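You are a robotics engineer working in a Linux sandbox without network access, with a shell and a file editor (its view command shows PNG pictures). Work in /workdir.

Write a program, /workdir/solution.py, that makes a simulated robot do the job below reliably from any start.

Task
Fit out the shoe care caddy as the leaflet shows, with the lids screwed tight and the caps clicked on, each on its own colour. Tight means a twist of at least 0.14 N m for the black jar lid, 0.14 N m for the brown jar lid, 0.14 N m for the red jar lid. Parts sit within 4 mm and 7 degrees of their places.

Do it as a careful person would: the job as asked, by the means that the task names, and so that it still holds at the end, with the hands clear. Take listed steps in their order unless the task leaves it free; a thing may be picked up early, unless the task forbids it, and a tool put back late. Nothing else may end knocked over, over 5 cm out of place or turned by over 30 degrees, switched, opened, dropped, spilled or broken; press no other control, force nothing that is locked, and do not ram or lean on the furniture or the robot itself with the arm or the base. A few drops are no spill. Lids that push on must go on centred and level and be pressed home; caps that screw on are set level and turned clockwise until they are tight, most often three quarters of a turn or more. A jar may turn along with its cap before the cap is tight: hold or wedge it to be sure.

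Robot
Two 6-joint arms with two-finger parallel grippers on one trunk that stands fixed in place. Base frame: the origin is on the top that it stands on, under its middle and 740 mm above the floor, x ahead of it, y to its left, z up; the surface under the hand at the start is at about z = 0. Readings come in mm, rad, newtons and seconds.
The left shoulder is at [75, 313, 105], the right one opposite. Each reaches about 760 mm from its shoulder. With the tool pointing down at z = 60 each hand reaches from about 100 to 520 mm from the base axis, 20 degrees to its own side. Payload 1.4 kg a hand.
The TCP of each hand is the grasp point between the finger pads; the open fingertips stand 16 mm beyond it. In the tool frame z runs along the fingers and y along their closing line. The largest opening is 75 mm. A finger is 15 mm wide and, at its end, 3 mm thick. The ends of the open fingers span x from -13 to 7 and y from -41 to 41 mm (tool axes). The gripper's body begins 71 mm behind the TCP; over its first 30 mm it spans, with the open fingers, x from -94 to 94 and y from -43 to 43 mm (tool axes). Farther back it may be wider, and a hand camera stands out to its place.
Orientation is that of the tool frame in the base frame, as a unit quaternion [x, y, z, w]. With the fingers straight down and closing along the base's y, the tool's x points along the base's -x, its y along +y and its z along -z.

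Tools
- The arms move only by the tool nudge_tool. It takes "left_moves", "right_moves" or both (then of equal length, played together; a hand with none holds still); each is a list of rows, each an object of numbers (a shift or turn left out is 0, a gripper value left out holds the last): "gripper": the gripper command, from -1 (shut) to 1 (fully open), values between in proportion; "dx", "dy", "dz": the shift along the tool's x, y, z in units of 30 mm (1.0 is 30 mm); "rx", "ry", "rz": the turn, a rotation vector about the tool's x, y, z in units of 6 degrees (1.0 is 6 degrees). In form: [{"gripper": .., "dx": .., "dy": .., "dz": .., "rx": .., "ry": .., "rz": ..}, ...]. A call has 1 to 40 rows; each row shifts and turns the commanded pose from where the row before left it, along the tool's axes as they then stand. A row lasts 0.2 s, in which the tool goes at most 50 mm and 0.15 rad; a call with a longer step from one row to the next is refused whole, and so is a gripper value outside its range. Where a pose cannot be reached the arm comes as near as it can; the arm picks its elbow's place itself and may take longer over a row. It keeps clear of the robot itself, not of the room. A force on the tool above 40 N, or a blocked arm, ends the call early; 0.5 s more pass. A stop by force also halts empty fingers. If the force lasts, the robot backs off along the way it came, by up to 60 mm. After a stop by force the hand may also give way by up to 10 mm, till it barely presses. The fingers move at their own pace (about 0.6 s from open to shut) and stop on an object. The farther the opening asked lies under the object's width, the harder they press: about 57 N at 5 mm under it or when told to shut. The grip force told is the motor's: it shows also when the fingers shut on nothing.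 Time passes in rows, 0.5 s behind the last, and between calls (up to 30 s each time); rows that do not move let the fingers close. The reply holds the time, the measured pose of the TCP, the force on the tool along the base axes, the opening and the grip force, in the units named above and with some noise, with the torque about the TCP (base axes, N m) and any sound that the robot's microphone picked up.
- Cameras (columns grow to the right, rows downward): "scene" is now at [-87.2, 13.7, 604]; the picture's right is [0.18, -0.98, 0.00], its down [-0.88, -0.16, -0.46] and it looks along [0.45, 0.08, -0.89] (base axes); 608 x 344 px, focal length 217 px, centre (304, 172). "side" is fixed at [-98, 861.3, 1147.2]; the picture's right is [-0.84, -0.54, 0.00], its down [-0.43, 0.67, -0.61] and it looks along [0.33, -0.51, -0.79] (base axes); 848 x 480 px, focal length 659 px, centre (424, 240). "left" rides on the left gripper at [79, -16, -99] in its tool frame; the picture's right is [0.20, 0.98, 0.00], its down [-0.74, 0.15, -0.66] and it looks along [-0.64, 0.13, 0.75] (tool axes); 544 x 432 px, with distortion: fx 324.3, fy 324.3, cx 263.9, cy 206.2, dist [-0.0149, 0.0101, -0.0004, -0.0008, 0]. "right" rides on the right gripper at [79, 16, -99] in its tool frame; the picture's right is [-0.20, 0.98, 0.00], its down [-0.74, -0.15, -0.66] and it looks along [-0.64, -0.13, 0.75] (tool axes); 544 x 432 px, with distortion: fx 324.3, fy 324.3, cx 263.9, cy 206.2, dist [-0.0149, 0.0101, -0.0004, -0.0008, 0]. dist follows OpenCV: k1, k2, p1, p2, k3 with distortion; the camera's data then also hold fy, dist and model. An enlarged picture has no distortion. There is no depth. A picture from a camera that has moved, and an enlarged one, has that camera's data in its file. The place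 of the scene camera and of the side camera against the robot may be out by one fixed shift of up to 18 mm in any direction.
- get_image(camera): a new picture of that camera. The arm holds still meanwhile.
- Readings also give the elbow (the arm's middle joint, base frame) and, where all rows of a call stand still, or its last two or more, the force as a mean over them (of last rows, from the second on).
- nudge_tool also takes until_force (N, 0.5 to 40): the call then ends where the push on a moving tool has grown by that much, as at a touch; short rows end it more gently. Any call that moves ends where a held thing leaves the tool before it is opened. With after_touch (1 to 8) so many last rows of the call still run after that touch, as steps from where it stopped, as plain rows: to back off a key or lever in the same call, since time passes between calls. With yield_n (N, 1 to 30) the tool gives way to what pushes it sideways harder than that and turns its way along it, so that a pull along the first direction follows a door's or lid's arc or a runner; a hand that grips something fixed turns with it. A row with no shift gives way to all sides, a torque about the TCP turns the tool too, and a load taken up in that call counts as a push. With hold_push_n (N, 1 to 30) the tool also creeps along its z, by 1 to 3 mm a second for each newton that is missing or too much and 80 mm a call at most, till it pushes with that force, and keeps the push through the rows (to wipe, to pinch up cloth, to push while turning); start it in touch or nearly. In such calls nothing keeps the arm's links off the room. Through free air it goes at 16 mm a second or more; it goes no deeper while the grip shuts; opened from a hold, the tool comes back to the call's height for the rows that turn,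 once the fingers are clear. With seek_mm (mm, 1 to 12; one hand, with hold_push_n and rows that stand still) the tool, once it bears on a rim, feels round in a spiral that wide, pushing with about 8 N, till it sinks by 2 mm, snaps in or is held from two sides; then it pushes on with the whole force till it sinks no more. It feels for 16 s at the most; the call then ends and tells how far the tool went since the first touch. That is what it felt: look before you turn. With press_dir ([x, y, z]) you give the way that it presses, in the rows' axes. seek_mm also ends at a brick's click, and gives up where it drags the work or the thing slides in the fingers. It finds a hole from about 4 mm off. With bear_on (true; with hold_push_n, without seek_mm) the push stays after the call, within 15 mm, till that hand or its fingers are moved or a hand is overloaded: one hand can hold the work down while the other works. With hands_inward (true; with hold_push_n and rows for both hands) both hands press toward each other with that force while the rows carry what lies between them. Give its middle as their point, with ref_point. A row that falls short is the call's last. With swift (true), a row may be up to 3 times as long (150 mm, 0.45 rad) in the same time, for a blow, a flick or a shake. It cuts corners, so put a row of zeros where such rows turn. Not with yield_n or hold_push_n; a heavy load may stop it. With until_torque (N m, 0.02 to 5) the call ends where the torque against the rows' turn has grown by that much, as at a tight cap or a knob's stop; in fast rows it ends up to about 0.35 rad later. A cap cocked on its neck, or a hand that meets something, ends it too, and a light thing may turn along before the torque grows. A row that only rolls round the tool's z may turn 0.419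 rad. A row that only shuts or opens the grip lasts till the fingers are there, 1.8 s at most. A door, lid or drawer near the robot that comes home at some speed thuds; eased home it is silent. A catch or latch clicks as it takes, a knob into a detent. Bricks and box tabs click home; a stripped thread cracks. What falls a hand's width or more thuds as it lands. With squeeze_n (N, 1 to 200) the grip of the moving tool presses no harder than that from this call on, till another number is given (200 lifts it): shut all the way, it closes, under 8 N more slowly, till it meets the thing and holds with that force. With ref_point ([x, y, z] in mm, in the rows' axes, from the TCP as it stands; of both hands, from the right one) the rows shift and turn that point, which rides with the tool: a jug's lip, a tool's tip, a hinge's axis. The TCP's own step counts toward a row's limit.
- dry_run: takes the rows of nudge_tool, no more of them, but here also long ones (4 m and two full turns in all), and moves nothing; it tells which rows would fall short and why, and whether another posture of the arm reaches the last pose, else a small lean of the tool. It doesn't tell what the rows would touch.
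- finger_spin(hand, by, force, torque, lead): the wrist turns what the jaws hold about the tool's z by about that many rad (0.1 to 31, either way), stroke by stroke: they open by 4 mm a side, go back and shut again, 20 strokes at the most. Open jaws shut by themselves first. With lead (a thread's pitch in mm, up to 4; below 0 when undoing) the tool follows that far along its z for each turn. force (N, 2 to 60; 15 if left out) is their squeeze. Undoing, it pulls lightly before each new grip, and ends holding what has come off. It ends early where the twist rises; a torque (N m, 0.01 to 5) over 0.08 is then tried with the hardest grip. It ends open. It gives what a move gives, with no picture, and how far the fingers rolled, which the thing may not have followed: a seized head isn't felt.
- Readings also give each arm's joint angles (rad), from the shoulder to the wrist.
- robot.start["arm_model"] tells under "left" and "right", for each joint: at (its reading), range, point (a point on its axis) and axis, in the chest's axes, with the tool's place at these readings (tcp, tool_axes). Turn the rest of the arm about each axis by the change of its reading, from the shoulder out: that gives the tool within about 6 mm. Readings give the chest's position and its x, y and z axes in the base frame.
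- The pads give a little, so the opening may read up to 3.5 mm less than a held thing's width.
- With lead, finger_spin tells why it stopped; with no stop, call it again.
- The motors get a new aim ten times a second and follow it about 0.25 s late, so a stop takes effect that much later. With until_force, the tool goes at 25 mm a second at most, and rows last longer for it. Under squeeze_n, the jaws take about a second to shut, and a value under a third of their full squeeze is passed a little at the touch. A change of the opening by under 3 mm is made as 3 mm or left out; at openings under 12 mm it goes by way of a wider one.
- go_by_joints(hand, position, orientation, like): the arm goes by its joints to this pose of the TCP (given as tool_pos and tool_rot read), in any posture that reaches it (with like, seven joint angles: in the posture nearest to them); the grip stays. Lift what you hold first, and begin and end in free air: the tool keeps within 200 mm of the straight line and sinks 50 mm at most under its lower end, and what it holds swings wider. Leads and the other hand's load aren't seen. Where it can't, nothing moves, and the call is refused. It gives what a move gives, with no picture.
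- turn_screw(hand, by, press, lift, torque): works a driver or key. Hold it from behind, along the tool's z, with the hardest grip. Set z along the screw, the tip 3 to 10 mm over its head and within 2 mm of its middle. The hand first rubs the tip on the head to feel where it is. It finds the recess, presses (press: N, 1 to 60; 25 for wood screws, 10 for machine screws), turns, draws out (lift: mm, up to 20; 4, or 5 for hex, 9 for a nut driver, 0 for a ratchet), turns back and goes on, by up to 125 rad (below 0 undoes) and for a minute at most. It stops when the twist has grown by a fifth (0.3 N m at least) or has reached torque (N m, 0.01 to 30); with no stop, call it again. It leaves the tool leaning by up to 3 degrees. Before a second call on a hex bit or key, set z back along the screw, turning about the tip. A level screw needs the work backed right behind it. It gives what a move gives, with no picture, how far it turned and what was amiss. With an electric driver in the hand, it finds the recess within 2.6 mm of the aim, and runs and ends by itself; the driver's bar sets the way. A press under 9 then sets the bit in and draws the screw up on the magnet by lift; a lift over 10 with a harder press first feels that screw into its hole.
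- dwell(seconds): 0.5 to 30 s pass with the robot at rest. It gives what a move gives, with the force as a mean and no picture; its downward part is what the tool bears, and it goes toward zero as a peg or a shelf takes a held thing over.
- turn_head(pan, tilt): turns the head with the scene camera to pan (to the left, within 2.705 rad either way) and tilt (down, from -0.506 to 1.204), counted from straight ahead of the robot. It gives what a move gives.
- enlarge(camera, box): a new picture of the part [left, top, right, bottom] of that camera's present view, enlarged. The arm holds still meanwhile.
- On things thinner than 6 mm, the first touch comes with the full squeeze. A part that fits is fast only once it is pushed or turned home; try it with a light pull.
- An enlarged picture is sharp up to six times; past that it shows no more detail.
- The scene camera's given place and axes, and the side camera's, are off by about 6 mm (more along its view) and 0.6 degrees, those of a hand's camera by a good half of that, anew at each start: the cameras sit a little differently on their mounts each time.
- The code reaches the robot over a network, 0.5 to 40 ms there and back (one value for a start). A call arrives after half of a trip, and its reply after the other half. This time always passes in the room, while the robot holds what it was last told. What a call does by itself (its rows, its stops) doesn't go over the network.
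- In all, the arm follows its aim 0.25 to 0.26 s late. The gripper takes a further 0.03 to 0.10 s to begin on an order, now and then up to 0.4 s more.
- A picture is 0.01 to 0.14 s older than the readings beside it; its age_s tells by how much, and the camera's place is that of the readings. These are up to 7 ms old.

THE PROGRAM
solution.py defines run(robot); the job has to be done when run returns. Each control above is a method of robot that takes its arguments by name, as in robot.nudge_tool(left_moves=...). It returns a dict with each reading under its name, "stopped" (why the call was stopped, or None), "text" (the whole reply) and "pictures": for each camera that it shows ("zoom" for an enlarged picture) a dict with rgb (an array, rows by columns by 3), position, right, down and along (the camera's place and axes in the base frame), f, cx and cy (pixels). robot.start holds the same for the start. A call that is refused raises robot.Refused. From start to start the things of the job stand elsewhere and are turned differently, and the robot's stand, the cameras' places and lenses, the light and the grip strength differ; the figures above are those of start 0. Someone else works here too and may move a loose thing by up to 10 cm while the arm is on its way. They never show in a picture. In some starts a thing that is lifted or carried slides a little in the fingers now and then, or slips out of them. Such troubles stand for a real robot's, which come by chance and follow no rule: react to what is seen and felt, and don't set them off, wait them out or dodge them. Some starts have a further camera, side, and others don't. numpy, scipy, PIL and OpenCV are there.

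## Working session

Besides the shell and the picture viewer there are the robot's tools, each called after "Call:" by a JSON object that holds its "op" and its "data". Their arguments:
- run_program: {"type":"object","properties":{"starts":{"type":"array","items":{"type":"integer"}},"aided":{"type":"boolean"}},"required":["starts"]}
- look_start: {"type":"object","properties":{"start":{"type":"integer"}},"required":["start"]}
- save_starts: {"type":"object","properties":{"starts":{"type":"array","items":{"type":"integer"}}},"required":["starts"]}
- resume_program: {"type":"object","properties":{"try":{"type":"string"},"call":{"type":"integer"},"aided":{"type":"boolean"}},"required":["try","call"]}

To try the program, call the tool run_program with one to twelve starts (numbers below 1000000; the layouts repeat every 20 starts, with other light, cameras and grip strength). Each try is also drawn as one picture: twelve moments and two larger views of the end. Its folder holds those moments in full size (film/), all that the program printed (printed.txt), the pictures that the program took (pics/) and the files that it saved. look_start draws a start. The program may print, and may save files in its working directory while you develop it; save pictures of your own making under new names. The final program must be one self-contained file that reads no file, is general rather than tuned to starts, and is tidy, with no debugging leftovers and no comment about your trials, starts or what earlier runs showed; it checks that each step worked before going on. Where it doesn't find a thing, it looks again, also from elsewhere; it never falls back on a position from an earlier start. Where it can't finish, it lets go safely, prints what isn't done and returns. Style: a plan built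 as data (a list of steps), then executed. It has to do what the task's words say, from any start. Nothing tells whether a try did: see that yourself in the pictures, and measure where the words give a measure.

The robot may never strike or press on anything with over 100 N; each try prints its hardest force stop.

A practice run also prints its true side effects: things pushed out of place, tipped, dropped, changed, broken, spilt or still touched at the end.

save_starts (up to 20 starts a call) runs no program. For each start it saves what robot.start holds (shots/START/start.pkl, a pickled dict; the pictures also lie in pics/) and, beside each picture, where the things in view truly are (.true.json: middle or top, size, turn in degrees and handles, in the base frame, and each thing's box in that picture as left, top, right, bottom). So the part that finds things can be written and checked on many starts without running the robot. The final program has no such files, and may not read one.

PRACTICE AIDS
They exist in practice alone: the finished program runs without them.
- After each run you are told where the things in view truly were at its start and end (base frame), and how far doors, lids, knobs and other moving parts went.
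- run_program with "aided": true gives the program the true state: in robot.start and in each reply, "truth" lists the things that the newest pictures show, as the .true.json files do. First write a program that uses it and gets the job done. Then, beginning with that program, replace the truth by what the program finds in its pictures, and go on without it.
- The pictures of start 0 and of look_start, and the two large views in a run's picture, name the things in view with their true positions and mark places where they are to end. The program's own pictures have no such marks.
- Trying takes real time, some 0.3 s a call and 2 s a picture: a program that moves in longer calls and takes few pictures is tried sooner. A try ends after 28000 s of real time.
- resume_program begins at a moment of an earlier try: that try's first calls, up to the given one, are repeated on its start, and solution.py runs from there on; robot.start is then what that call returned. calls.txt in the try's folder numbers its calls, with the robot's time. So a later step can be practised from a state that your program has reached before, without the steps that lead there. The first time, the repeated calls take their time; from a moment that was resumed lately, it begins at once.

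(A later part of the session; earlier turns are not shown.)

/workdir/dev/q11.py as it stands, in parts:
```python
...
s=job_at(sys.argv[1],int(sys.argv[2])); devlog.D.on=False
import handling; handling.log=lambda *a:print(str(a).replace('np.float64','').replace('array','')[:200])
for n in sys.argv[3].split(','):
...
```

Call:
{"op": "run_program", "data": {"starts": [44,41], "aided": true}}

```text
start 44: the program ran to its end; ended at 184 s after 62 calls; force stops 0; side effects: none; picture: runs/046_start44/film.png
truly, at the start (base frame, mm): shoe care caddy middle [281.0, 137.0, 25.0], turned 176.0 degrees; slotted divider middle [387.0, 433.0, 29.0], turned -90.0 degrees; slotted divider middle [332.0, 433.0, 29.0], turned -90.0 degrees; handle panel middle [442.0, 433.0, 66.0], turned -90.0 degrees; black dauber middle [265.0, 468.0, 64.0], turned -90.0 degrees; brown dauber middle [265.0, 398.0, 64.0], turned -90.0 degrees; red dauber middle [265.0, 538.0, 64.0], turned -90.0 degrees; shoe horn middle [265.0, 333.0, 64.0], turned -90.0 degrees; black polish jar middle [358.0, -122.0, 31.0], turned -123.0 degrees; brown polish jar middle [347.0, -195.0, 31.0], turned -90.0 degrees; red polish jar middle [347.0, -278.0, 31.0], turned -90.0 degrees; white cleaner bottle middle [432.0, -225.0, 55.0], turned -90.0 degrees; blue gloss bottle middle [521.0, -307.0, 15.0], turned 89.0 degrees; black jar lid middle [264.0, -195.0, 16.0], turned -90.0 degrees; brown jar lid middle [244.0, -273.0, 16.0], turned 11.0 degrees; red jar lid middle [229.0, -114.0, 16.0], turned 71.0 degrees
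truly, at the end (base frame, mm): shoe care caddy middle [281.0, 137.0, 25.0], turned 176.0 degrees; slotted divider middle [387.0, 433.0, 29.0], turned -90.0 degrees; slotted divider middle [332.0, 433.0, 29.0], turned -90.0 degrees; handle panel middle [442.0, 433.0, 66.0], turned -90.0 degrees; black dauber middle [265.0, 468.0, 64.0], turned -90.0 degrees; brown dauber middle [265.0, 398.0, 64.0], turned -90.0 degrees; red dauber middle [265.0, 538.0, 64.0], turned -90.0 degrees; shoe horn middle [265.0, 333.0, 64.0], turned -90.0 degrees; black polish jar middle [358.0, -122.0, 31.0], turned -123.0 degrees; brown polish jar middle [347.0, -195.0, 31.0], turned -90.0 degrees; red polish jar middle [347.0, -278.0, 31.0], turned -90.0 degrees; white cleaner bottle middle [432.0, -225.0, 55.0], turned -90.0 degrees; blue gloss bottle middle [521.0, -307.0, 15.0], turned 89.0 degrees; black jar lid middle [264.0, -195.0, 16.0], turned -90.0 degrees; brown jar lid middle [244.0, -273.0, 16.0], turned 11.0 degrees; red jar lid middle [229.0, -114.0, 16.0], turned 71.0 degrees
black jar True [ 355. -122.   31.] [0. 0. 1.]
brown jar True [ 344. -196.   31.] [0. 0. 1.]
red jar True [ 344. -279.   31.] [ 0. -0.  1.]
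white bottle True [ 429. -226.   55.] [ 0. -0.  1.]
blue bottle True [ 516. -310.   15.] [ 1.   -0.01  0.  ]
black lid True [ 261. -195.   16.] [0. 0. 1.]
brown lid False [121. 114.  14.] [-0.24 -0.    0.97]
red lid True [ 225. -114.   16.] [0. 0. 1.]
white cap True [ 485. -105.   17.] [1.   0.09 0.01]
blue cap True [ 460. -177.   20.] [-0.  0.  1.]

start 41: the program ran to its end; ended at 115 s after 35 calls; force stops 0; side effects: none; picture: runs/046_start41/film.png
truly, at the start (base frame, mm): shoe care caddy middle [251.0, 55.0, 25.0], turned 170.0 degrees; slotted divider middle [387.0, 333.0, 29.0], turned -90.0 degrees; slotted divider middle [332.0, 333.0, 29.0], turned -90.0 degrees; handle panel middle [442.0, 333.0, 66.0], turned -90.0 degrees; black dauber middle [265.0, 368.0, 64.0], turned -90.0 degrees; brown dauber middle [265.0, 298.0, 64.0], turned -90.0 degrees; red dauber middle [265.0, 438.0, 64.0], turned -90.0 degrees; shoe horn middle [265.0, 233.0, 64.0], turned -90.0 degrees; black polish jar middle [342.0, -215.0, 31.0], turned -93.0 degrees; brown polish jar middle [338.0, -298.0, 31.0], turned -93.0 degrees; red polish jar middle [333.0, -381.0, 31.0], turned -93.0 degrees; white cleaner bottle middle [397.0, -324.0, 55.0], turned -115.0 degrees; blue gloss bottle middle [430.0, -414.0, 55.0], turned 160.0 degrees; black jar lid middle [230.0, -298.0, 16.0], turned -135.0 degrees; brown jar lid middle [250.0, -376.0, 16.0], turned -93.0 degrees; red jar lid middle [259.0, -211.0, 16.0], turned -93.0 degrees
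truly, at the end (base frame, mm): shoe care caddy middle [251.0, 55.0, 25.0], turned 170.0 degrees; slotted divider middle [387.0, 333.0, 29.0], turned -90.0 degrees; slotted divider middle [332.0, 333.0, 29.0], turned -90.0 degrees; handle panel middle [442.0, 333.0, 66.0], turned -90.0 degrees; black dauber middle [265.0, 368.0, 64.0], turned -90.0 degrees; brown dauber middle [265.0, 298.0, 64.0], turned -90.0 degrees; red dauber middle [265.0, 438.0, 64.0], turned -90.0 degrees; shoe horn middle [265.0, 233.0, 64.0], turned -90.0 degrees; black polish jar middle [342.0, -215.0, 31.0], turned -93.0 degrees; brown polish jar middle [338.0, -298.0, 31.0], turned -93.0 degrees; red polish jar middle [333.0, -381.0, 31.0], turned -93.0 degrees; white cleaner bottle middle [397.0, -324.0, 55.0], turned -115.0 degrees; blue gloss bottle middle [430.0, -414.0, 55.0], turned 160.0 degrees; black jar lid middle [230.0, -298.0, 16.0], turned -135.0 degrees; brown jar lid middle [250.0, -376.0, 16.0], turned -93.0 degrees; red jar lid middle [259.0, -211.0, 16.0], turned -93.0 degrees
black jar True [ 344. -218.   31.] [0. 0. 1.]
brown jar True [ 339. -302.   31.] [0. 0. 1.]
red jar True [ 335. -384.   31.] [0. 0. 1.]
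white bottle True [ 400. -328.   55.] [0. 0. 1.]
blue bottle True [ 433. -418.   55.] [ 0. -0.  1.]
black lid True [ 232. -302.   16.] [ 0. -0.  1.]
brown lid True [ 252. -380.   16.] [-0.  0.  1.]
red lid True [ 260. -214.   15.] [0. 0. 1.]
white cap True [ 466. -176.   15.] [-0.55 -0.83  0.  ]
blue cap True [ 497. -281.   12.] [0. 0. 1.]
```

```bash
cd /workdir; grep -n -E "brown lid|located|doubted" runs/046_start44/log.txt | sed 's/np.float64//g; s/array//g' | grep -v "  fit" | awk '!/spot brown lid 0.[01]/' | cut -c1-200 | head -50; echo; grep -n -E "brown lid" runs/043_start44/log.txt | sed 's/np.float64//g; s/array//g' | grep -v "  fit" | awk '!/spot brown lid 0.[01]/' | cut -c1-200 | head -30
```

```text
381:   spot brown lid 0.34 [ 248.76 -266.55    8.07] [-0. -0.  1.]
384:   spot brown lid 0.32 [ 216.2  -246.77   29.2 ] [ 0.01  0.94 -0.34]
387:   spot brown lid 0.27 [ 231.72 -255.63   33.06] [ 0.12  0.95 -0.3 ]
390:   spot brown lid 0.25 [ 230.7  -256.42   32.67] [ 0.31  0.92 -0.23]
393:   spot brown lid 0.21 [ 202.35 -247.03   24.26] [-0.    0.94  0.34]
396:   spot brown lid 0.20 [ 248.04 -266.42   23.09] [-0.  0. -1.]
399:   spot brown lid 0.20 [ 248.14 -266.4    23.12] [-0.  0. -1.]
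402:   spot brown lid 0.21 [ 248.04 -266.43   23.09] [-0.  0. -1.]
407:   spot brown lid 0.29 [ 248.74 -266.64    7.95] [-0. -0.  1.]
412:   spot brown lid 0.20 [ 201.7  -260.99   24.41] [-0.    0.94  0.34]
421:   spot brown lid 0.23 [ 247.98 -266.44   23.06] [-0.  0. -1.]
428:   spot brown lid 0.24 [142.43 173.34   8.04] [-0.  0.  1.]
431:   spot brown lid 0.23 [139.66 179.85   8.17] [-0. -0.  1.]
434:   spot brown lid 0.24 [145.87 182.97   9.56] [0.35 0.   0.94]
437:   spot brown lid 0.23 [139.31 181.57   8.05] [-0. -0.  1.]
440:   spot brown lid 0.22 [145.82 182.97   8.82] [ 0.33 -0.    0.94]
443:   spot brown lid 0.23 [139.31 181.53   8.06] [-0. -0.  1.]
448:   spot brown lid 0.23 [144.85 181.98   9.59] [ 0.34 -0.01  0.94]
451:   spot brown lid 0.23 [143.22 172.52   7.95] [ 0. -0.  1.]
454:   spot brown lid 0.22 [143.16 172.42   8.05] [-0. -0.  1.]
457:   spot brown lid 0.23 [143.18 172.45   8.  ] [-0. -0.  1.]
750:   located white cap flat False 0.59
759:   spot brown lid 0.26 [ 344.41 -197.05   34.07] [-0.  1. -0.]
769:   spot brown lid 0.22 [ 225.62 -276.97   33.24] [-0.34  0.94 -0.04]
772:   spot brown lid 0.34 [ 226.61 -282.58   37.13] [ 0.11  0.93 -0.35]
780:   spot brown lid 0.38 [ 229.23 -282.91   36.99] [-0.14  0.93 -0.34]
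836:   spot brown lid 0.33 [ 241.82 -274.31    8.12] [-0. -0.  1.]
839:   spot brown lid 0.36 [ 208.47 -265.73   31.59] [-0.08  0.92 -0.37]
845:   spot brown lid 0.24 [ 208.39 -252.69   29.66] [ 0.01  0.95 -0.32]
851:   spot brown lid 0.30 [ 198.   -267.53   24.5 ] [-0.02  0.94  0.34]
854:   spot brown lid 0.22 [ 241.56 -274.06   23.01] [ 0.  0. -1.]
857:   spot brown lid 0.30 [ 238.17 -274.07   23.02] [-0. -0. -1.]
860:   spot brown lid 0.30 [ 238.17 -274.05   23.03] [-0. -0. -1.]
863:   spot brown lid 0.28 [ 241.3  -274.01    8.06] [-0. -0.  1.]
871:   spot brown lid 0.22 [ 225.88 -264.6    37.23] [-0.09  0.93 -0.36]
877:   spot brown lid 0.20 [ 231.46 -267.06   34.32] [-0.34  0.94  0.02]
880:   spot brown lid 0.20 [ 215.88 -261.95   31.99] [-0.28  0.9  -0.32]
883:   spot brown lid 0.20 [ 241.3  -273.8    23.04] [-0.  0. -1.]
892:   spot brown lid 0.23 [286.15 259.94  -0.05] [-0. -0.  1.]
895:   spot brown lid 0.21 [127.46 191.21   6.92] [ 0.25 -0.01  0.97]
898:   spot brown lid 0.22 [131.35 173.2    7.98] [0. 0. 1.]
901:   spot brown lid 0.24 [124.9  100.21   7.69] [ 0.27 -0.    0.96]
906:   spot brown lid 0.41 [142.22 158.38  32.29] [-0.09  0.94 -0.32]
909:   spot brown lid 0.35 [144.18 153.33  32.92] [-0.03  0.93 -0.36]
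912:   spot brown lid 0.37 [140.9  153.57  37.28] [ 0.    0.94 -0.33]
915:   spot brown lid 0.41 [143.62 164.65  32.03] [-0.01  0.96 -0.29]
920:   spot brown lid 0.32 [144.14 168.68  37.28] [-0.01  0.94 -0.34]
923:   spot brown lid 0.34 [130.39 165.94  28.15] [-0.06  0.94  0.34]
928:   spot brown lid 0.35 [114.67 166.02  27.61] [0.01 0.95 0.31]
931:   spot brown lid 0.20 [443.72 170.     5.3 ] [-0.22  0.01  0.97]

412:   spot brown lid 0.29 [ 248.88 -267.25    8.07] [-0. -0.  1.]
415:   spot brown lid 0.30 [ 215.97 -251.19   29.26] [ 0.01  0.94 -0.34]
418:   spot brown lid 0.21 [ 219.44 -245.45   25.74] [ 0.21  0.98 -0.06]
421:   spot brown lid 0.31 [ 215.89 -240.42   29.23] [ 0.    0.94 -0.34]
426:   spot brown lid 0.26 [ 232.71 -257.67   37.09] [-0.09  0.94 -0.34]
432:   spot brown lid 0.23 [ 248.12 -266.88   23.07] [-0.  0. -1.]
435:   spot brown lid 0.22 [ 248.04 -266.87   23.08] [-0.  0. -1.]
438:   spot brown lid 0.23 [ 248.   -266.86   23.11] [-0.  0. -1.]
443:   spot brown lid 0.32 [ 248.71 -267.16    8.06] [-0. -0.  1.]
456:   spot brown lid 0.26 [ 215.74 -246.69   29.3 ] [ 0.01  0.94 -0.34]
459:   spot brown lid 0.21 [ 231.14 -257.77   31.73] [ 0.3   0.93 -0.21]
462:   spot brown lid 0.22 [ 247.59 -266.86   23.04] [-0. -0. -1.]
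465:   spot brown lid 0.21 [ 247.71 -266.87   23.04] [-0.  0. -1.]
468:   spot brown lid 0.26 [ 245.49 -265.85   22.9 ] [ 0. -0. -1.]
475:   spot brown lid 0.24 [296.61 267.48   0.03] [ 0. -0.  1.]
478:   spot brown lid 0.26 [139.53 180.69   7.96] [-0. -0.  1.]
481:   spot brown lid 0.25 [139.34 181.24   7.98] [-0. -0.  1.]
496:   spot brown lid 0.44 [150.11 166.95  32.29] [-0.01  0.95 -0.3 ]
499:   spot brown lid 0.35 [152.54 161.72  32.94] [-0.02  0.93 -0.36]
502:   spot brown lid 0.34 [150.7  158.86  37.18] [-0.02  0.93 -0.36]
505:   spot brown lid 0.45 [152.   174.43  32.04] [-0.01  0.96 -0.28]
508:   spot brown lid 0.35 [152.34 160.42  32.97] [ 0.06  0.93 -0.36]
511:   spot brown lid 0.35 [150.89 160.51  37.15] [-0.03  0.93 -0.36]
517:   spot brown lid 0.25 [144.65 172.46   9.52] [0.34 0.02 0.94]
520:   spot brown lid 0.21 [138.34 190.33   8.06] [-0. -0.  1.]
523:   spot brown lid 0.21 [138.16 193.47   8.02] [-0. -0.  1.]
526:   spot brown lid 0.28 [145.29 194.81   9.47] [0.36 0.   0.93]
529:   spot brown lid 0.23 [130.78 123.66   6.57] [0.24 0.01 0.97]
808:   spot brown lid 0.24 [ 343.91 -201.58   37.21] [-0.09  0.94 -0.34]
821:   spot brown lid 0.24 [ 226.32 -276.48   33.35] [-0.34  0.94 -0.03]
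```

```bash
cd /workdir; grep -n -E "brown lid" runs/043_start44/log.txt | sed 's/np.float64//g; s/array//g' | grep -v "  fit" | awk '!/spot brown lid 0.[012]/' | cut -c1-200 | sed -n 12,40p; echo; grep -n -E "brown lid|^view|^v[0-9]" runs/046_start44/log.txt | sed 's/np.float64//g; s/array//g' | sed -n '1,400p' | awk -F: '$1>740 && $1<870' | cut -c1-150 | head -70; cat dev/vv.py dev/crop.py
```

```text
889:   spot brown lid 0.31 [ 242.07 -274.13    8.15] [-0. -0.  1.]
892:   spot brown lid 0.32 [ 208.77 -266.14   29.34] [-0.01  0.94 -0.34]
895:   spot brown lid 0.33 [ 208.98 -265.54   28.97] [-0.01  0.94 -0.34]
910:   spot brown lid 0.31 [ 238.71 -272.86   23.  ] [ 0. -0. -1.]
913:   spot brown lid 0.31 [ 238.71 -272.86   23.  ] [ 0. -0. -1.]
916:   spot brown lid 0.31 [ 238.7  -272.87   23.  ] [ 0. -0. -1.]
919:   spot brown lid 0.31 [ 240.95 -273.22    8.15] [ 0. -0.  1.]
964:   spot brown lid 0.42 [143.75 167.3   32.47] [-0.01  0.95 -0.32]
969:   spot brown lid 0.41 [143.33 167.28  37.16] [-0.02  0.93 -0.37]
1500:missing brown lid [284.0, 180.0, 31.0] y-130 t0 [244.0, -273.0, 16.0] y11 t0
1503:   hunt brown lid [((0.1), ([328., 171.,  62.]), ([ 0.  ,  0.14, -0.99])), ((0.09), ([330., 172.,  63.]), ([ 0.15, -0.29, -0.95])), ((0.09), ([323., 168.,  67.]), ([-0.09, -0.21, -0.97])), ((0.08
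1506:   hunt brown lid [((2.7), ([ 240., -276.,   10.]), ([0.08, 0.22, 0.97])), ((2.66), ([ 238., -274.,   14.]), ([-0.09,  0.11,  0.99])), ((2.65), ([ 234., -270.,   20.]), ([0.55, 0.21, 0.81])), ((2
1509:   hunt brown lid [((2.55), ([ 241., -276.,    9.]), ([0.03, 0.05, 1.  ])), ((2.55), ([ 239., -275.,   12.]), ([0.01, 0.19, 0.98])), ((2.54), ([ 239., -274.,   14.]), ([0.  , 0.35, 0.93])), ((2.5
1512:   hunt brown lid [((1.93), ([522.,  -8.,  55.]), ([0.53, 0.25, 0.81])), ((1.91), ([514., -18.,  56.]), ([0.04, 0.46, 0.89])), ((1.9), ([521., -12.,  52.]), ([-0.32, -0.37,  0.87])), ((1.9), ([52
1515:   hunt brown lid [((0.06), ([303., 162.,  39.]), ([-0.81, -0.58,  0.1 ])), ((0.05), ([303., 160.,  44.]), ([-0.95,  0.2 ,  0.25])), ((0.05), ([210., 174.,  64.]), ([-0.22, -0.87,  0.45])), ((0.0
1518:   hunt brown lid [((0.17), ([325., 569.,  33.]), ([ 0.51, -0.52, -0.68])), ((0.11), ([317., 542.,  34.]), ([-0.18, -0.98,  0.08])), ((0.1), ([315., 546.,  30.]), ([-0.98, -0.01, -0.2 ])), ((0.1)
1521:   hunt brown lid [((0.16), ([321., 568.,  35.]), ([ 0.14, -0.72, -0.68])), ((0.14), ([302., 568.,  38.]), ([ 0.2 , -0.63, -0.75])), ((0.14), ([313., 566.,  34.]), ([ 0.51, -0.46,  0.73])), ((0.1
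1530:   hunt brown lid [((2.21), ([ 240., -274.,   12.]), ([-0.08,  0.19,  0.98])), ((2.19), ([ 240., -274.,   13.]), ([0.03, 0.04, 1.  ])), ((2.19), ([ 240., -274.,   13.]), ([-0.09, -0.  ,  1.  ])),
1531:   weigh brown lid 0.36 [ 240.42 -273.76   14.21] [0.03 0.05 1.  ] [(0.59, 206), (0.76, 173), (0.65, 176)]
1532:   weigh brown lid 0.35 [ 240.35 -273.63   14.21] [0.05 0.03 1.  ] [(0.56, 205), (0.72, 174), (0.65, 178)]
1533:   weigh brown lid 0.36 [ 240.4  -273.72   14.18] [0.03 0.03 1.  ] [(0.58, 204), (0.76, 174), (0.65, 181)]
1534:   weigh brown lid 0.36 [ 240.42 -273.78   14.21] [0.02 0.05 1.  ] [(0.59, 206), (0.75, 175), (0.66, 176)]
1535:   weigh brown lid 0.36 [ 240.43 -273.9    14.23] [0.02 0.04 1.  ] [(0.63, 199), (0.75, 176), (0.64, 179)]
1536:   weigh brown lid 0.37 [ 240.31 -273.82   14.41] [0.02 0.04 1.  ] [(0.62, 203), (0.77, 174), (0.68, 179)]
1537:   weigh brown lid 0.37 [ 240.3  -273.83   14.41] [0.04 0.03 1.  ] [(0.63, 204), (0.77, 174), (0.68, 178)]
1538:   located brown lid flat True 0.37
1539:found brown lid True [ 240.3  -273.83   15.5 ] [0. 0. 1.]
1540:leg brown lid left to brown jar costs [(9.0)] hold [-6.67  0.   19.84] [ 0.64  0.   -0.77]
1593:seated brown lid [-0.68  0.38  0.3  -0.21 -0.35  0.  ] [(0.68, 119), (0.74, 126)] [285.0, 180.0, 31.0] y-130 t0 [285.0, 180.0, 54.0] y-29 t0

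752:view 27 #41 cam=[ 220.55 -420.61  247.05] f=324 cpu=143 wall=304
754:view 28 #43 cam=[ 276.91 -302.85  245.27] f=324 cpu=144 wall=310
755:   fit v28 brown lid: share 0.29 n 188 blur 4.5 d [10.05 12.6   1.56] [0.18 0.02 0.18] chi 3.7
756:   spot brown lid 0.12 [318.05  -9.4    1.56] [-0.  0.  1.]
757:   fit v28 brown lid: share 0.37 n 71 blur 6.2 d [ 5.38 -1.99 -2.77] [-2.43 -7.52  0.  ] chi 1.6
758:   fit v28 brown lid: share 0.39 n 69 blur 6.5 d [-2.22  0.08 -0.49] [  0.01 -13.84  -0.  ] chi 1.8
759:   spot brown lid 0.26 [ 344.41 -197.05   34.07] [-0.  1. -0.]
760:   fit v28 brown lid: share 0.50 n 40 blur 6.1 d [ 4.64 -3.46 -8.34] [ 0.03 -7.29  0.11] chi 2.4
761:   fit v28 brown lid: share 0.55 n 33 blur 6.8 d [ 0.96  0.05 -0.04] [ 0.2  -3.88  0.02] chi 0.6
762:   spot brown lid 0.16 [ 342.34 -201.95   37.31] [-0.07  0.94 -0.34]
763:   fit v28 brown lid: share 0.29 n 78 blur 6.3 d [-2.58 -2.35  7.77] [-0.01 10.18  0.1 ] chi 2.4
764:   spot brown lid 0.13 [ 350.58 -184.94   32.87] [-0.06  0.94  0.34]
766:view 29 #45 cam=[ 142.05 -332.08  246.76] f=324 cpu=145 wall=316
767:   fit v29 brown lid: share 0.37 n 106 blur 8.0 d [ 4.53  0.78 -3.61] [  5.53 -11.1    0.04] chi 2.1
768:   fit v29 brown lid: share 0.35 n 107 blur 8.1 d [0.53 0.03 0.96] [2.2  0.26 0.  ] chi 0.9
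769:   spot brown lid 0.22 [ 225.62 -276.97   33.24] [-0.34  0.94 -0.04]
770:   fit v29 brown lid: share 0.45 n 78 blur 7.8 d [ 3.26 -3.05 -7.11] [ 1.98 10.66  0.04] chi 2.4
771:   fit v29 brown lid: share 0.49 n 73 blur 8.1 d [ 2.77 -0.43 -0.13] [1.69 4.5  0.01] chi 1.0
772:   spot brown lid 0.34 [ 226.61 -282.58   37.13] [ 0.11  0.93 -0.35]
773:   fit v29 brown lid: share 0.27 n 103 blur 8.6 d [ 2.66 -2.66  8.71] [ 2.02 -6.25 -0.03] chi 2.3
774:   spot brown lid 0.12 [ 225.11 -264.68   32.67] [-0.06  0.95  0.3 ]
775:   fit v29 brown lid: share 0.35 n 89 blur 8.1 d [ 5.53 -2.24 -0.9 ] [ 6.61 10.36  0.01] chi 2.3
776:   fit v29 brown lid: share 0.30 n 106 blur 8.1 d [1.51 0.47 2.1 ] [  4.14 -10.66   0.02] chi 1.5
777:   spot brown lid 0.19 [ 224.01 -276.66   33.43] [-0.35  0.93 -0.07]
778:   fit v29 brown lid: share 0.43 n 81 blur 7.7 d [ 0.9  -2.25 -4.57] [  0.23 -10.14   0.08] chi 1.8
779:   fit v29 brown lid: share 0.62 n 66 blur 7.8 d [ 1.63 -0.54 -0.98] [  1.74 -13.43   0.05] chi 1.9
780:   spot brown lid 0.38 [ 229.23 -282.91   36.99] [-0.14  0.93 -0.34]
781:   fit v29 brown lid: share 0.28 n 109 blur 9.0 d [ 7.37 -4.8  11.58] [1.55 0.53 0.05] chi 3.3
782:   spot brown lid 0.12 [ 224.63 -264.52   31.88] [-0.    0.95  0.32]
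783:   fit v29 brown lid: share 0.22 n 128 blur 8.7 d [  3.37  -0.04 -15.73] [-2.14 -1.47  0.  ] chi 3.6
784:   spot brown lid 0.04 [ 214.38 -242.9    32.59] [0.33 0.94 0.11]
787:view 30 #48 cam=[322.42 204.53 244.35] f=324 cpu=148 wall=336
788:   fit v30 brown lid: share 0.24 n 157 blur 7.0 d [16.62  1.2   7.75] [-0.19 -0.96 -0.2 ] chi 3.9
789:   spot brown lid 0.10 [468.44 149.25   9.41] [-0.15  0.04  0.99]
791:view 31 #50 cam=[203.36 221.49 245.94] f=324 cpu=149 wall=343
793:view 32 #52 cam=[250.25 352.92 246.32] f=324 cpu=150 wall=348
794:   fit v32 brown lid: share 0.38 n 206 blur 6.4 d [-1.48  1.75  0.39] [ 0.02 -0.07  0.04] chi 0.6
795:   fit v32 brown lid: share 0.30 n 181 blur 6.6 d [-2.2   1.92  0.73] [-5.04 -0.74  0.08] chi 2.2
796:   spot brown lid 0.15 [332.02 266.77   5.65] [-0.03  0.08  1.  ]
797:   fit v32 brown lid: share 0.41 n 194 blur 5.9 d [2.42 1.34 0.44] [-0.03 -0.06 -0.  ] chi 0.6
798:   fit v32 brown lid: share 0.31 n 179 blur 6.0 d [-2.6   2.19 -0.12] [-4.19  1.35  0.11] chi 1.8
799:   spot brown lid 0.15 [355.48 266.77   4.88] [-0.07  0.1   0.99]
800:   fit v32 brown lid: share 0.43 n 209 blur 6.7 d [2.91 5.72 0.02] [-0.02  0.    0.03] chi 1.4
801:   fit v32 brown lid: share 0.31 n 184 blur 7.0 d [ 9.12 -1.64  1.77] [-4.77  0.92 -0.05] chi 2.8
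802:   spot brown lid 0.15 [332.03 267.11   5.97] [-0.02  0.09  1.  ]
803:   fit v32 brown lid: share 0.24 n 134 blur 7.7 d [ -3.55   2.81 -15.35] [ 2.94  8.78 -0.11] chi 3.7
804:   spot brown lid 0.11 [314.18 242.83  27.54] [ 0.31  0.95 -0.  ]
805:   fit v32 brown lid: share 0.42 n 84 blur 7.5 d [-0.52  5.9  20.72] [-1.67 15.39 -0.04] chi 5.2
806:   spot brown lid 0.14 [320.13 279.83  28.03] [-0.01  0.95 -0.31]
807:   fit v32 brown lid: share 0.31 n 114 blur 7.5 d [-0.16 -2.29  8.8 ] [ 2.32 25.52  0.03] chi 4.0
808:   spot brown lid 0.14 [316.51 267.92  25.27] [-0.05  0.95  0.3 ]
809:   fit v32 brown lid: share 0.26 n 104 blur 7.5 d [-2.99  2.75 20.32] [-0.45 -1.06  0.1 ] chi 4.6
810:   spot brown lid 0.11 [309.11 254.57  27.66] [0.31 0.95 0.  ]
811:   fit v32 brown lid: share 0.32 n 102 blur 7.8 d [-0.32 -2.26  8.97] [ 1.27 13.15  0.09] chi 2.7
812:   fit v32 brown lid: share 0.27 n 115 blur 7.1 d [-0.67 -2.11  8.23] [-0.01  3.27  0.04] chi 1.9
813:   spot brown lid 0.11 [314.22 255.51  25.23] [-0.    0.94  0.34]
814:   fit v32 brown lid: share 0.13 n 93 blur 7.5 d [-0.45  5.75 12.69] [-0.26  1.83  0.1 ] chi 3.1
815:   spot brown lid 0.06 [314.15 259.46  30.53] [-0.08  0.94 -0.33]
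816:   fit v32 brown lid: share 0.20 n 129 blur 7.5 d [-12.11   6.06 -10.2 ] [ 4.05 12.39 -0.2 ] chi 4.1
817:   spot brown lid 0.08 [330.74 243.97  27.99] [ 0.31  0.95 -0.  ]
818:   fit v32 brown lid: share 0.39 n 101 blur 7.3 d [ 8.79  6.67 18.62] [-5.93 30.93 -0.02] chi 6.3
819:   spot brown lid 0.12 [326.33 281.51  28.29] [-0.03  0.97 -0.25]
820:   fit v32 brown lid: share 0.05 n 83 blur 6.4 d [ 0.46 -0.58  0.04] [ 0.01  0.   -0.  ] chi 0.2
821:   spot brown lid 0.02 [336.46 258.58  14.96] [ 0. -0. -1.]
822:   fit v32 brown lid: share 0.06 n 79 blur 6.9 d [ 0.29  1.55 -0.16] [-0.02  0.01  0.02] chi 0.3
823:   spot brown lid 0.03 [324.29 260.45  15.16] [ 0.  0. -1.]
825:view 33 #54 cam=[219.06 463.77 246.3 ] f=324 cpu=156 wall=363
827:view 34 #56 cam=[ 49.35 400.25 246.75] f=324 cpu=157 wall=368
828:view 35 #57 cam=[-84.95  -8.85 617.37] f=650 cpu=158 wall=371
829:view 36 #58 cam=[-84.95  -8.85 617.37] f=650 cpu=158 wall=371
"""vv.py run views cols scale [crop] : overlay logged views (last good fit per thing, else belief)"""
from dbg import *
from survey import *
import glob
D.on=False
def shapes():
    S={n:s for n,s,*_ in FURNISHINGS}; b=Belief()
    for s in PLAN: S[s.name]=Part(b,s).shape
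    return S
def rundir(r): return sorted(glob.glob(f'/workdir/runs/{r}*'),key=len)[0]
def loadview(r,n):
    p=pickle.load(open(f'{rundir(r)}/v/{n}.pkl','rb')); p['rgb']=cv2.imdecode(p['png'],1); fits=[]
    if os.path.exists(f'{rundir(r)}/v/{n}.fits'):
        f=open(f'{rundir(r)}/v/{n}.fits','rb')
        while True:
            try: fits.append(pickle.load(f))
            except EOFError: break
    v=View(p,p['frame']); return v,p,fits
def show(r,n,scale,crop=None,raw=False):
    v,p,fits=loadview(r,n); S=shapes()
    B={k:(S[k],f) for k,f in p['things'].items()}
    for h,(f,o,_) in p['arms'].items(): B[h]=(gripper_shape(round(o)),f); S[h]=B[h][0]
    best={}
    for name,rel,sh,cnt,prior in fits:
        if cnt and sh>=best.get(name,0)-0.02: best[name]=sh; B[name]=(S[name],v.frame@rel)
    names=list(B); balance(v,list(B.values()))
    return overlay(v,list(B.values()),draw=[] if raw else [names.index(k) for k in best],scale=scale,crop=crop)
if __name__=='__main__':
    a=sys.argv; ns=eval(a[2]); crop=eval(a[5]) if len(a)>5 else None
    montage([show(a[1],abs(n),float(a[4]),crop,n<0) for n in ns],int(a[3]),labels=ns)
"""crop.py run "[views]" name [mm] [cols]: raw crops around a thing, with the overlay below"""
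from vv import *
def crops(r,ns,name,mm=35,size=260):
    out=[];out2=[]
    for n in ns:
        v,p,fits=loadview(r,n); S=shapes()
        fr=p['things'].get(name); best=0
        for nm,rel,sh,cnt,prior in fits:
            if nm==name and cnt and sh>=best-0.02: best=sh; fr=v.frame@rel
        c=apply(fr,S[name].middle); px=v.project(c); half=mm*v.f/np.linalg.norm(c-v.frame[:3,3]); k=size/2/half
        M=np.array([[k,0,size/2-k*px[0]],[0,k,size/2-k*px[1]]])
        im=cv2.warpAffine(v.rgb,M,(size,size),flags=cv2.INTER_CUBIC); out.append(im)
        B={k_:(S[k_],f) for k_,f in p['things'].items() if k_!=name}
        for h,(f,o,_) in p['arms'].items(): B[h]=(gripper_shape(round(o)),f)
        balance(v,list(B.values())); im=im.copy()
        e=expected_edges(v,S[name],fr,list(B.values()))
        if len(e[0]):
            found,q,_=find_edges(v,fr,e,2)
            for pp,ff,qq in zip(v.project(apply(fr,e[0])),found,q):
                cv2.circle(im,tuple(np.round((M@[*pp,1])*16).astype(int)),20,(0,255,0) if qq>0 and abs(ff)<1.2 else (0,160,255) if qq>0 else (255,0,255),-1,cv2.LINE_AA,4)
        out2.append(im)
    return out,out2
if __name__=='__main__':
    a=sys.argv; ns=eval(a[2]); o,o2=crops(a[1],ns,a[3],float(a[4]) if len(a)>4 else 35)
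    montage(o+o2,len(ns),labels=ns+ns)
```

```bash
cd /workdir/dev; grep -n "^view" ../runs/046_start44/log.txt | sed -n 1,40p | cut -c1-80 | awk '{printf "%s %s %s %s %s %s| ", $2,$4,$5,$6,$7,$8}'; OMP_NUM_THREADS=1 python vv.py 046_start44 "[-10,-11,-29,-36]" 2 1.0
```

```text
1 cam=[225.57 541.65 212.62] f=324 cpu=1| 2 cam=[ 318.32 -281.63 230.01] f=324| 3 cam=[-77.5 0.1 611.6] f=244 cpu=1| 4 cam=[-77.5 0.1 611.6] f=500 cpu=2| 5 cam=[-77.51 0.09 612.68] f=500 cpu=10| 6 cam=[-77.44 -0.3 617.38] f=500 cpu=24| 7 cam=[-77.31 -0.41 617.53] f=500 cpu=26| 8 cam=[-77.32 -0.38 617.69] f=500 cpu=31| 9 cam=[-77.3 -0.3 617.7] f=500 cpu=35| 10 cam=[-77.06 -0.07 617.83] f=650 cpu=37| 11 cam=[-77.06 -0.07 617.83] f=650 cpu=37| 12 cam=[-77.06 -0.07 617.83] f=650 cpu=37| 13 cam=[-77.06 -0.07 617.83] f=650 cpu=37| 14 cam=[-77.06 -0.07 617.83] f=650 cpu=37| 15 cam=[-77.06 -0.07 617.83] f=650 cpu=37| 16 cam=[205.67 339.62 245.51] f=324 cpu=125| 17 cam=[105.07 128.65 252.45] f=324 cpu=126| 18 cam=[184.81 289.49 251.6 ] f=324| 19 cam=[ 165.17 -233.13 230.92] f=324| 20 cam=[262.27 -80.28 217.44] f=324 cpu=129| 21 cam=[114.58 -9.36 216.06] f=324 cpu=130| 22 cam=[ 250.69 -300.72 248.2 ]| 23 cam=[ 245.78 -374.85 244.27] f=324| 24 cam=[-85.47 -8.62 617.3 ] f=750| 25 cam=[ 388.07 -299.65 210.25] f=324| 26 cam=[290.08 -83.7 229.8 ] f=324| 27 cam=[ 220.55 -420.61 247.05] f=324| 28 cam=[ 276.91 -302.85 245.27] f=324| 29 cam=[ 142.05 -332.08 246.76] f=324| 30 cam=[322.42 204.53 244.35] f=324 cpu=148| 31 cam=[203.36 221.49 245.94] f=324 cpu=149| 32 cam=[250.25 352.92 246.32] f=324 cpu=150| 33 cam=[219.06 463.77 246.3 ] f=324| 34 cam=[ 49.35 400.25 246.75] f=324| 35 cam=[-84.95 -8.85 617.37] f=650 cpu=158| 36 cam=[-84.95 -8.85 617.37] f=650 cpu=158| 37 cam=[-84.95 -8.85 617.37] f=650 cpu=158| 38 cam=[-84.95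 -8.85 617.37] f=650 cpu=158| 39 cam=[-84.95 -8.85 617.37] f=650 cpu=158| 40 cam=[-84.95 -8.85 617.37] f=650 cpu=158| 
```

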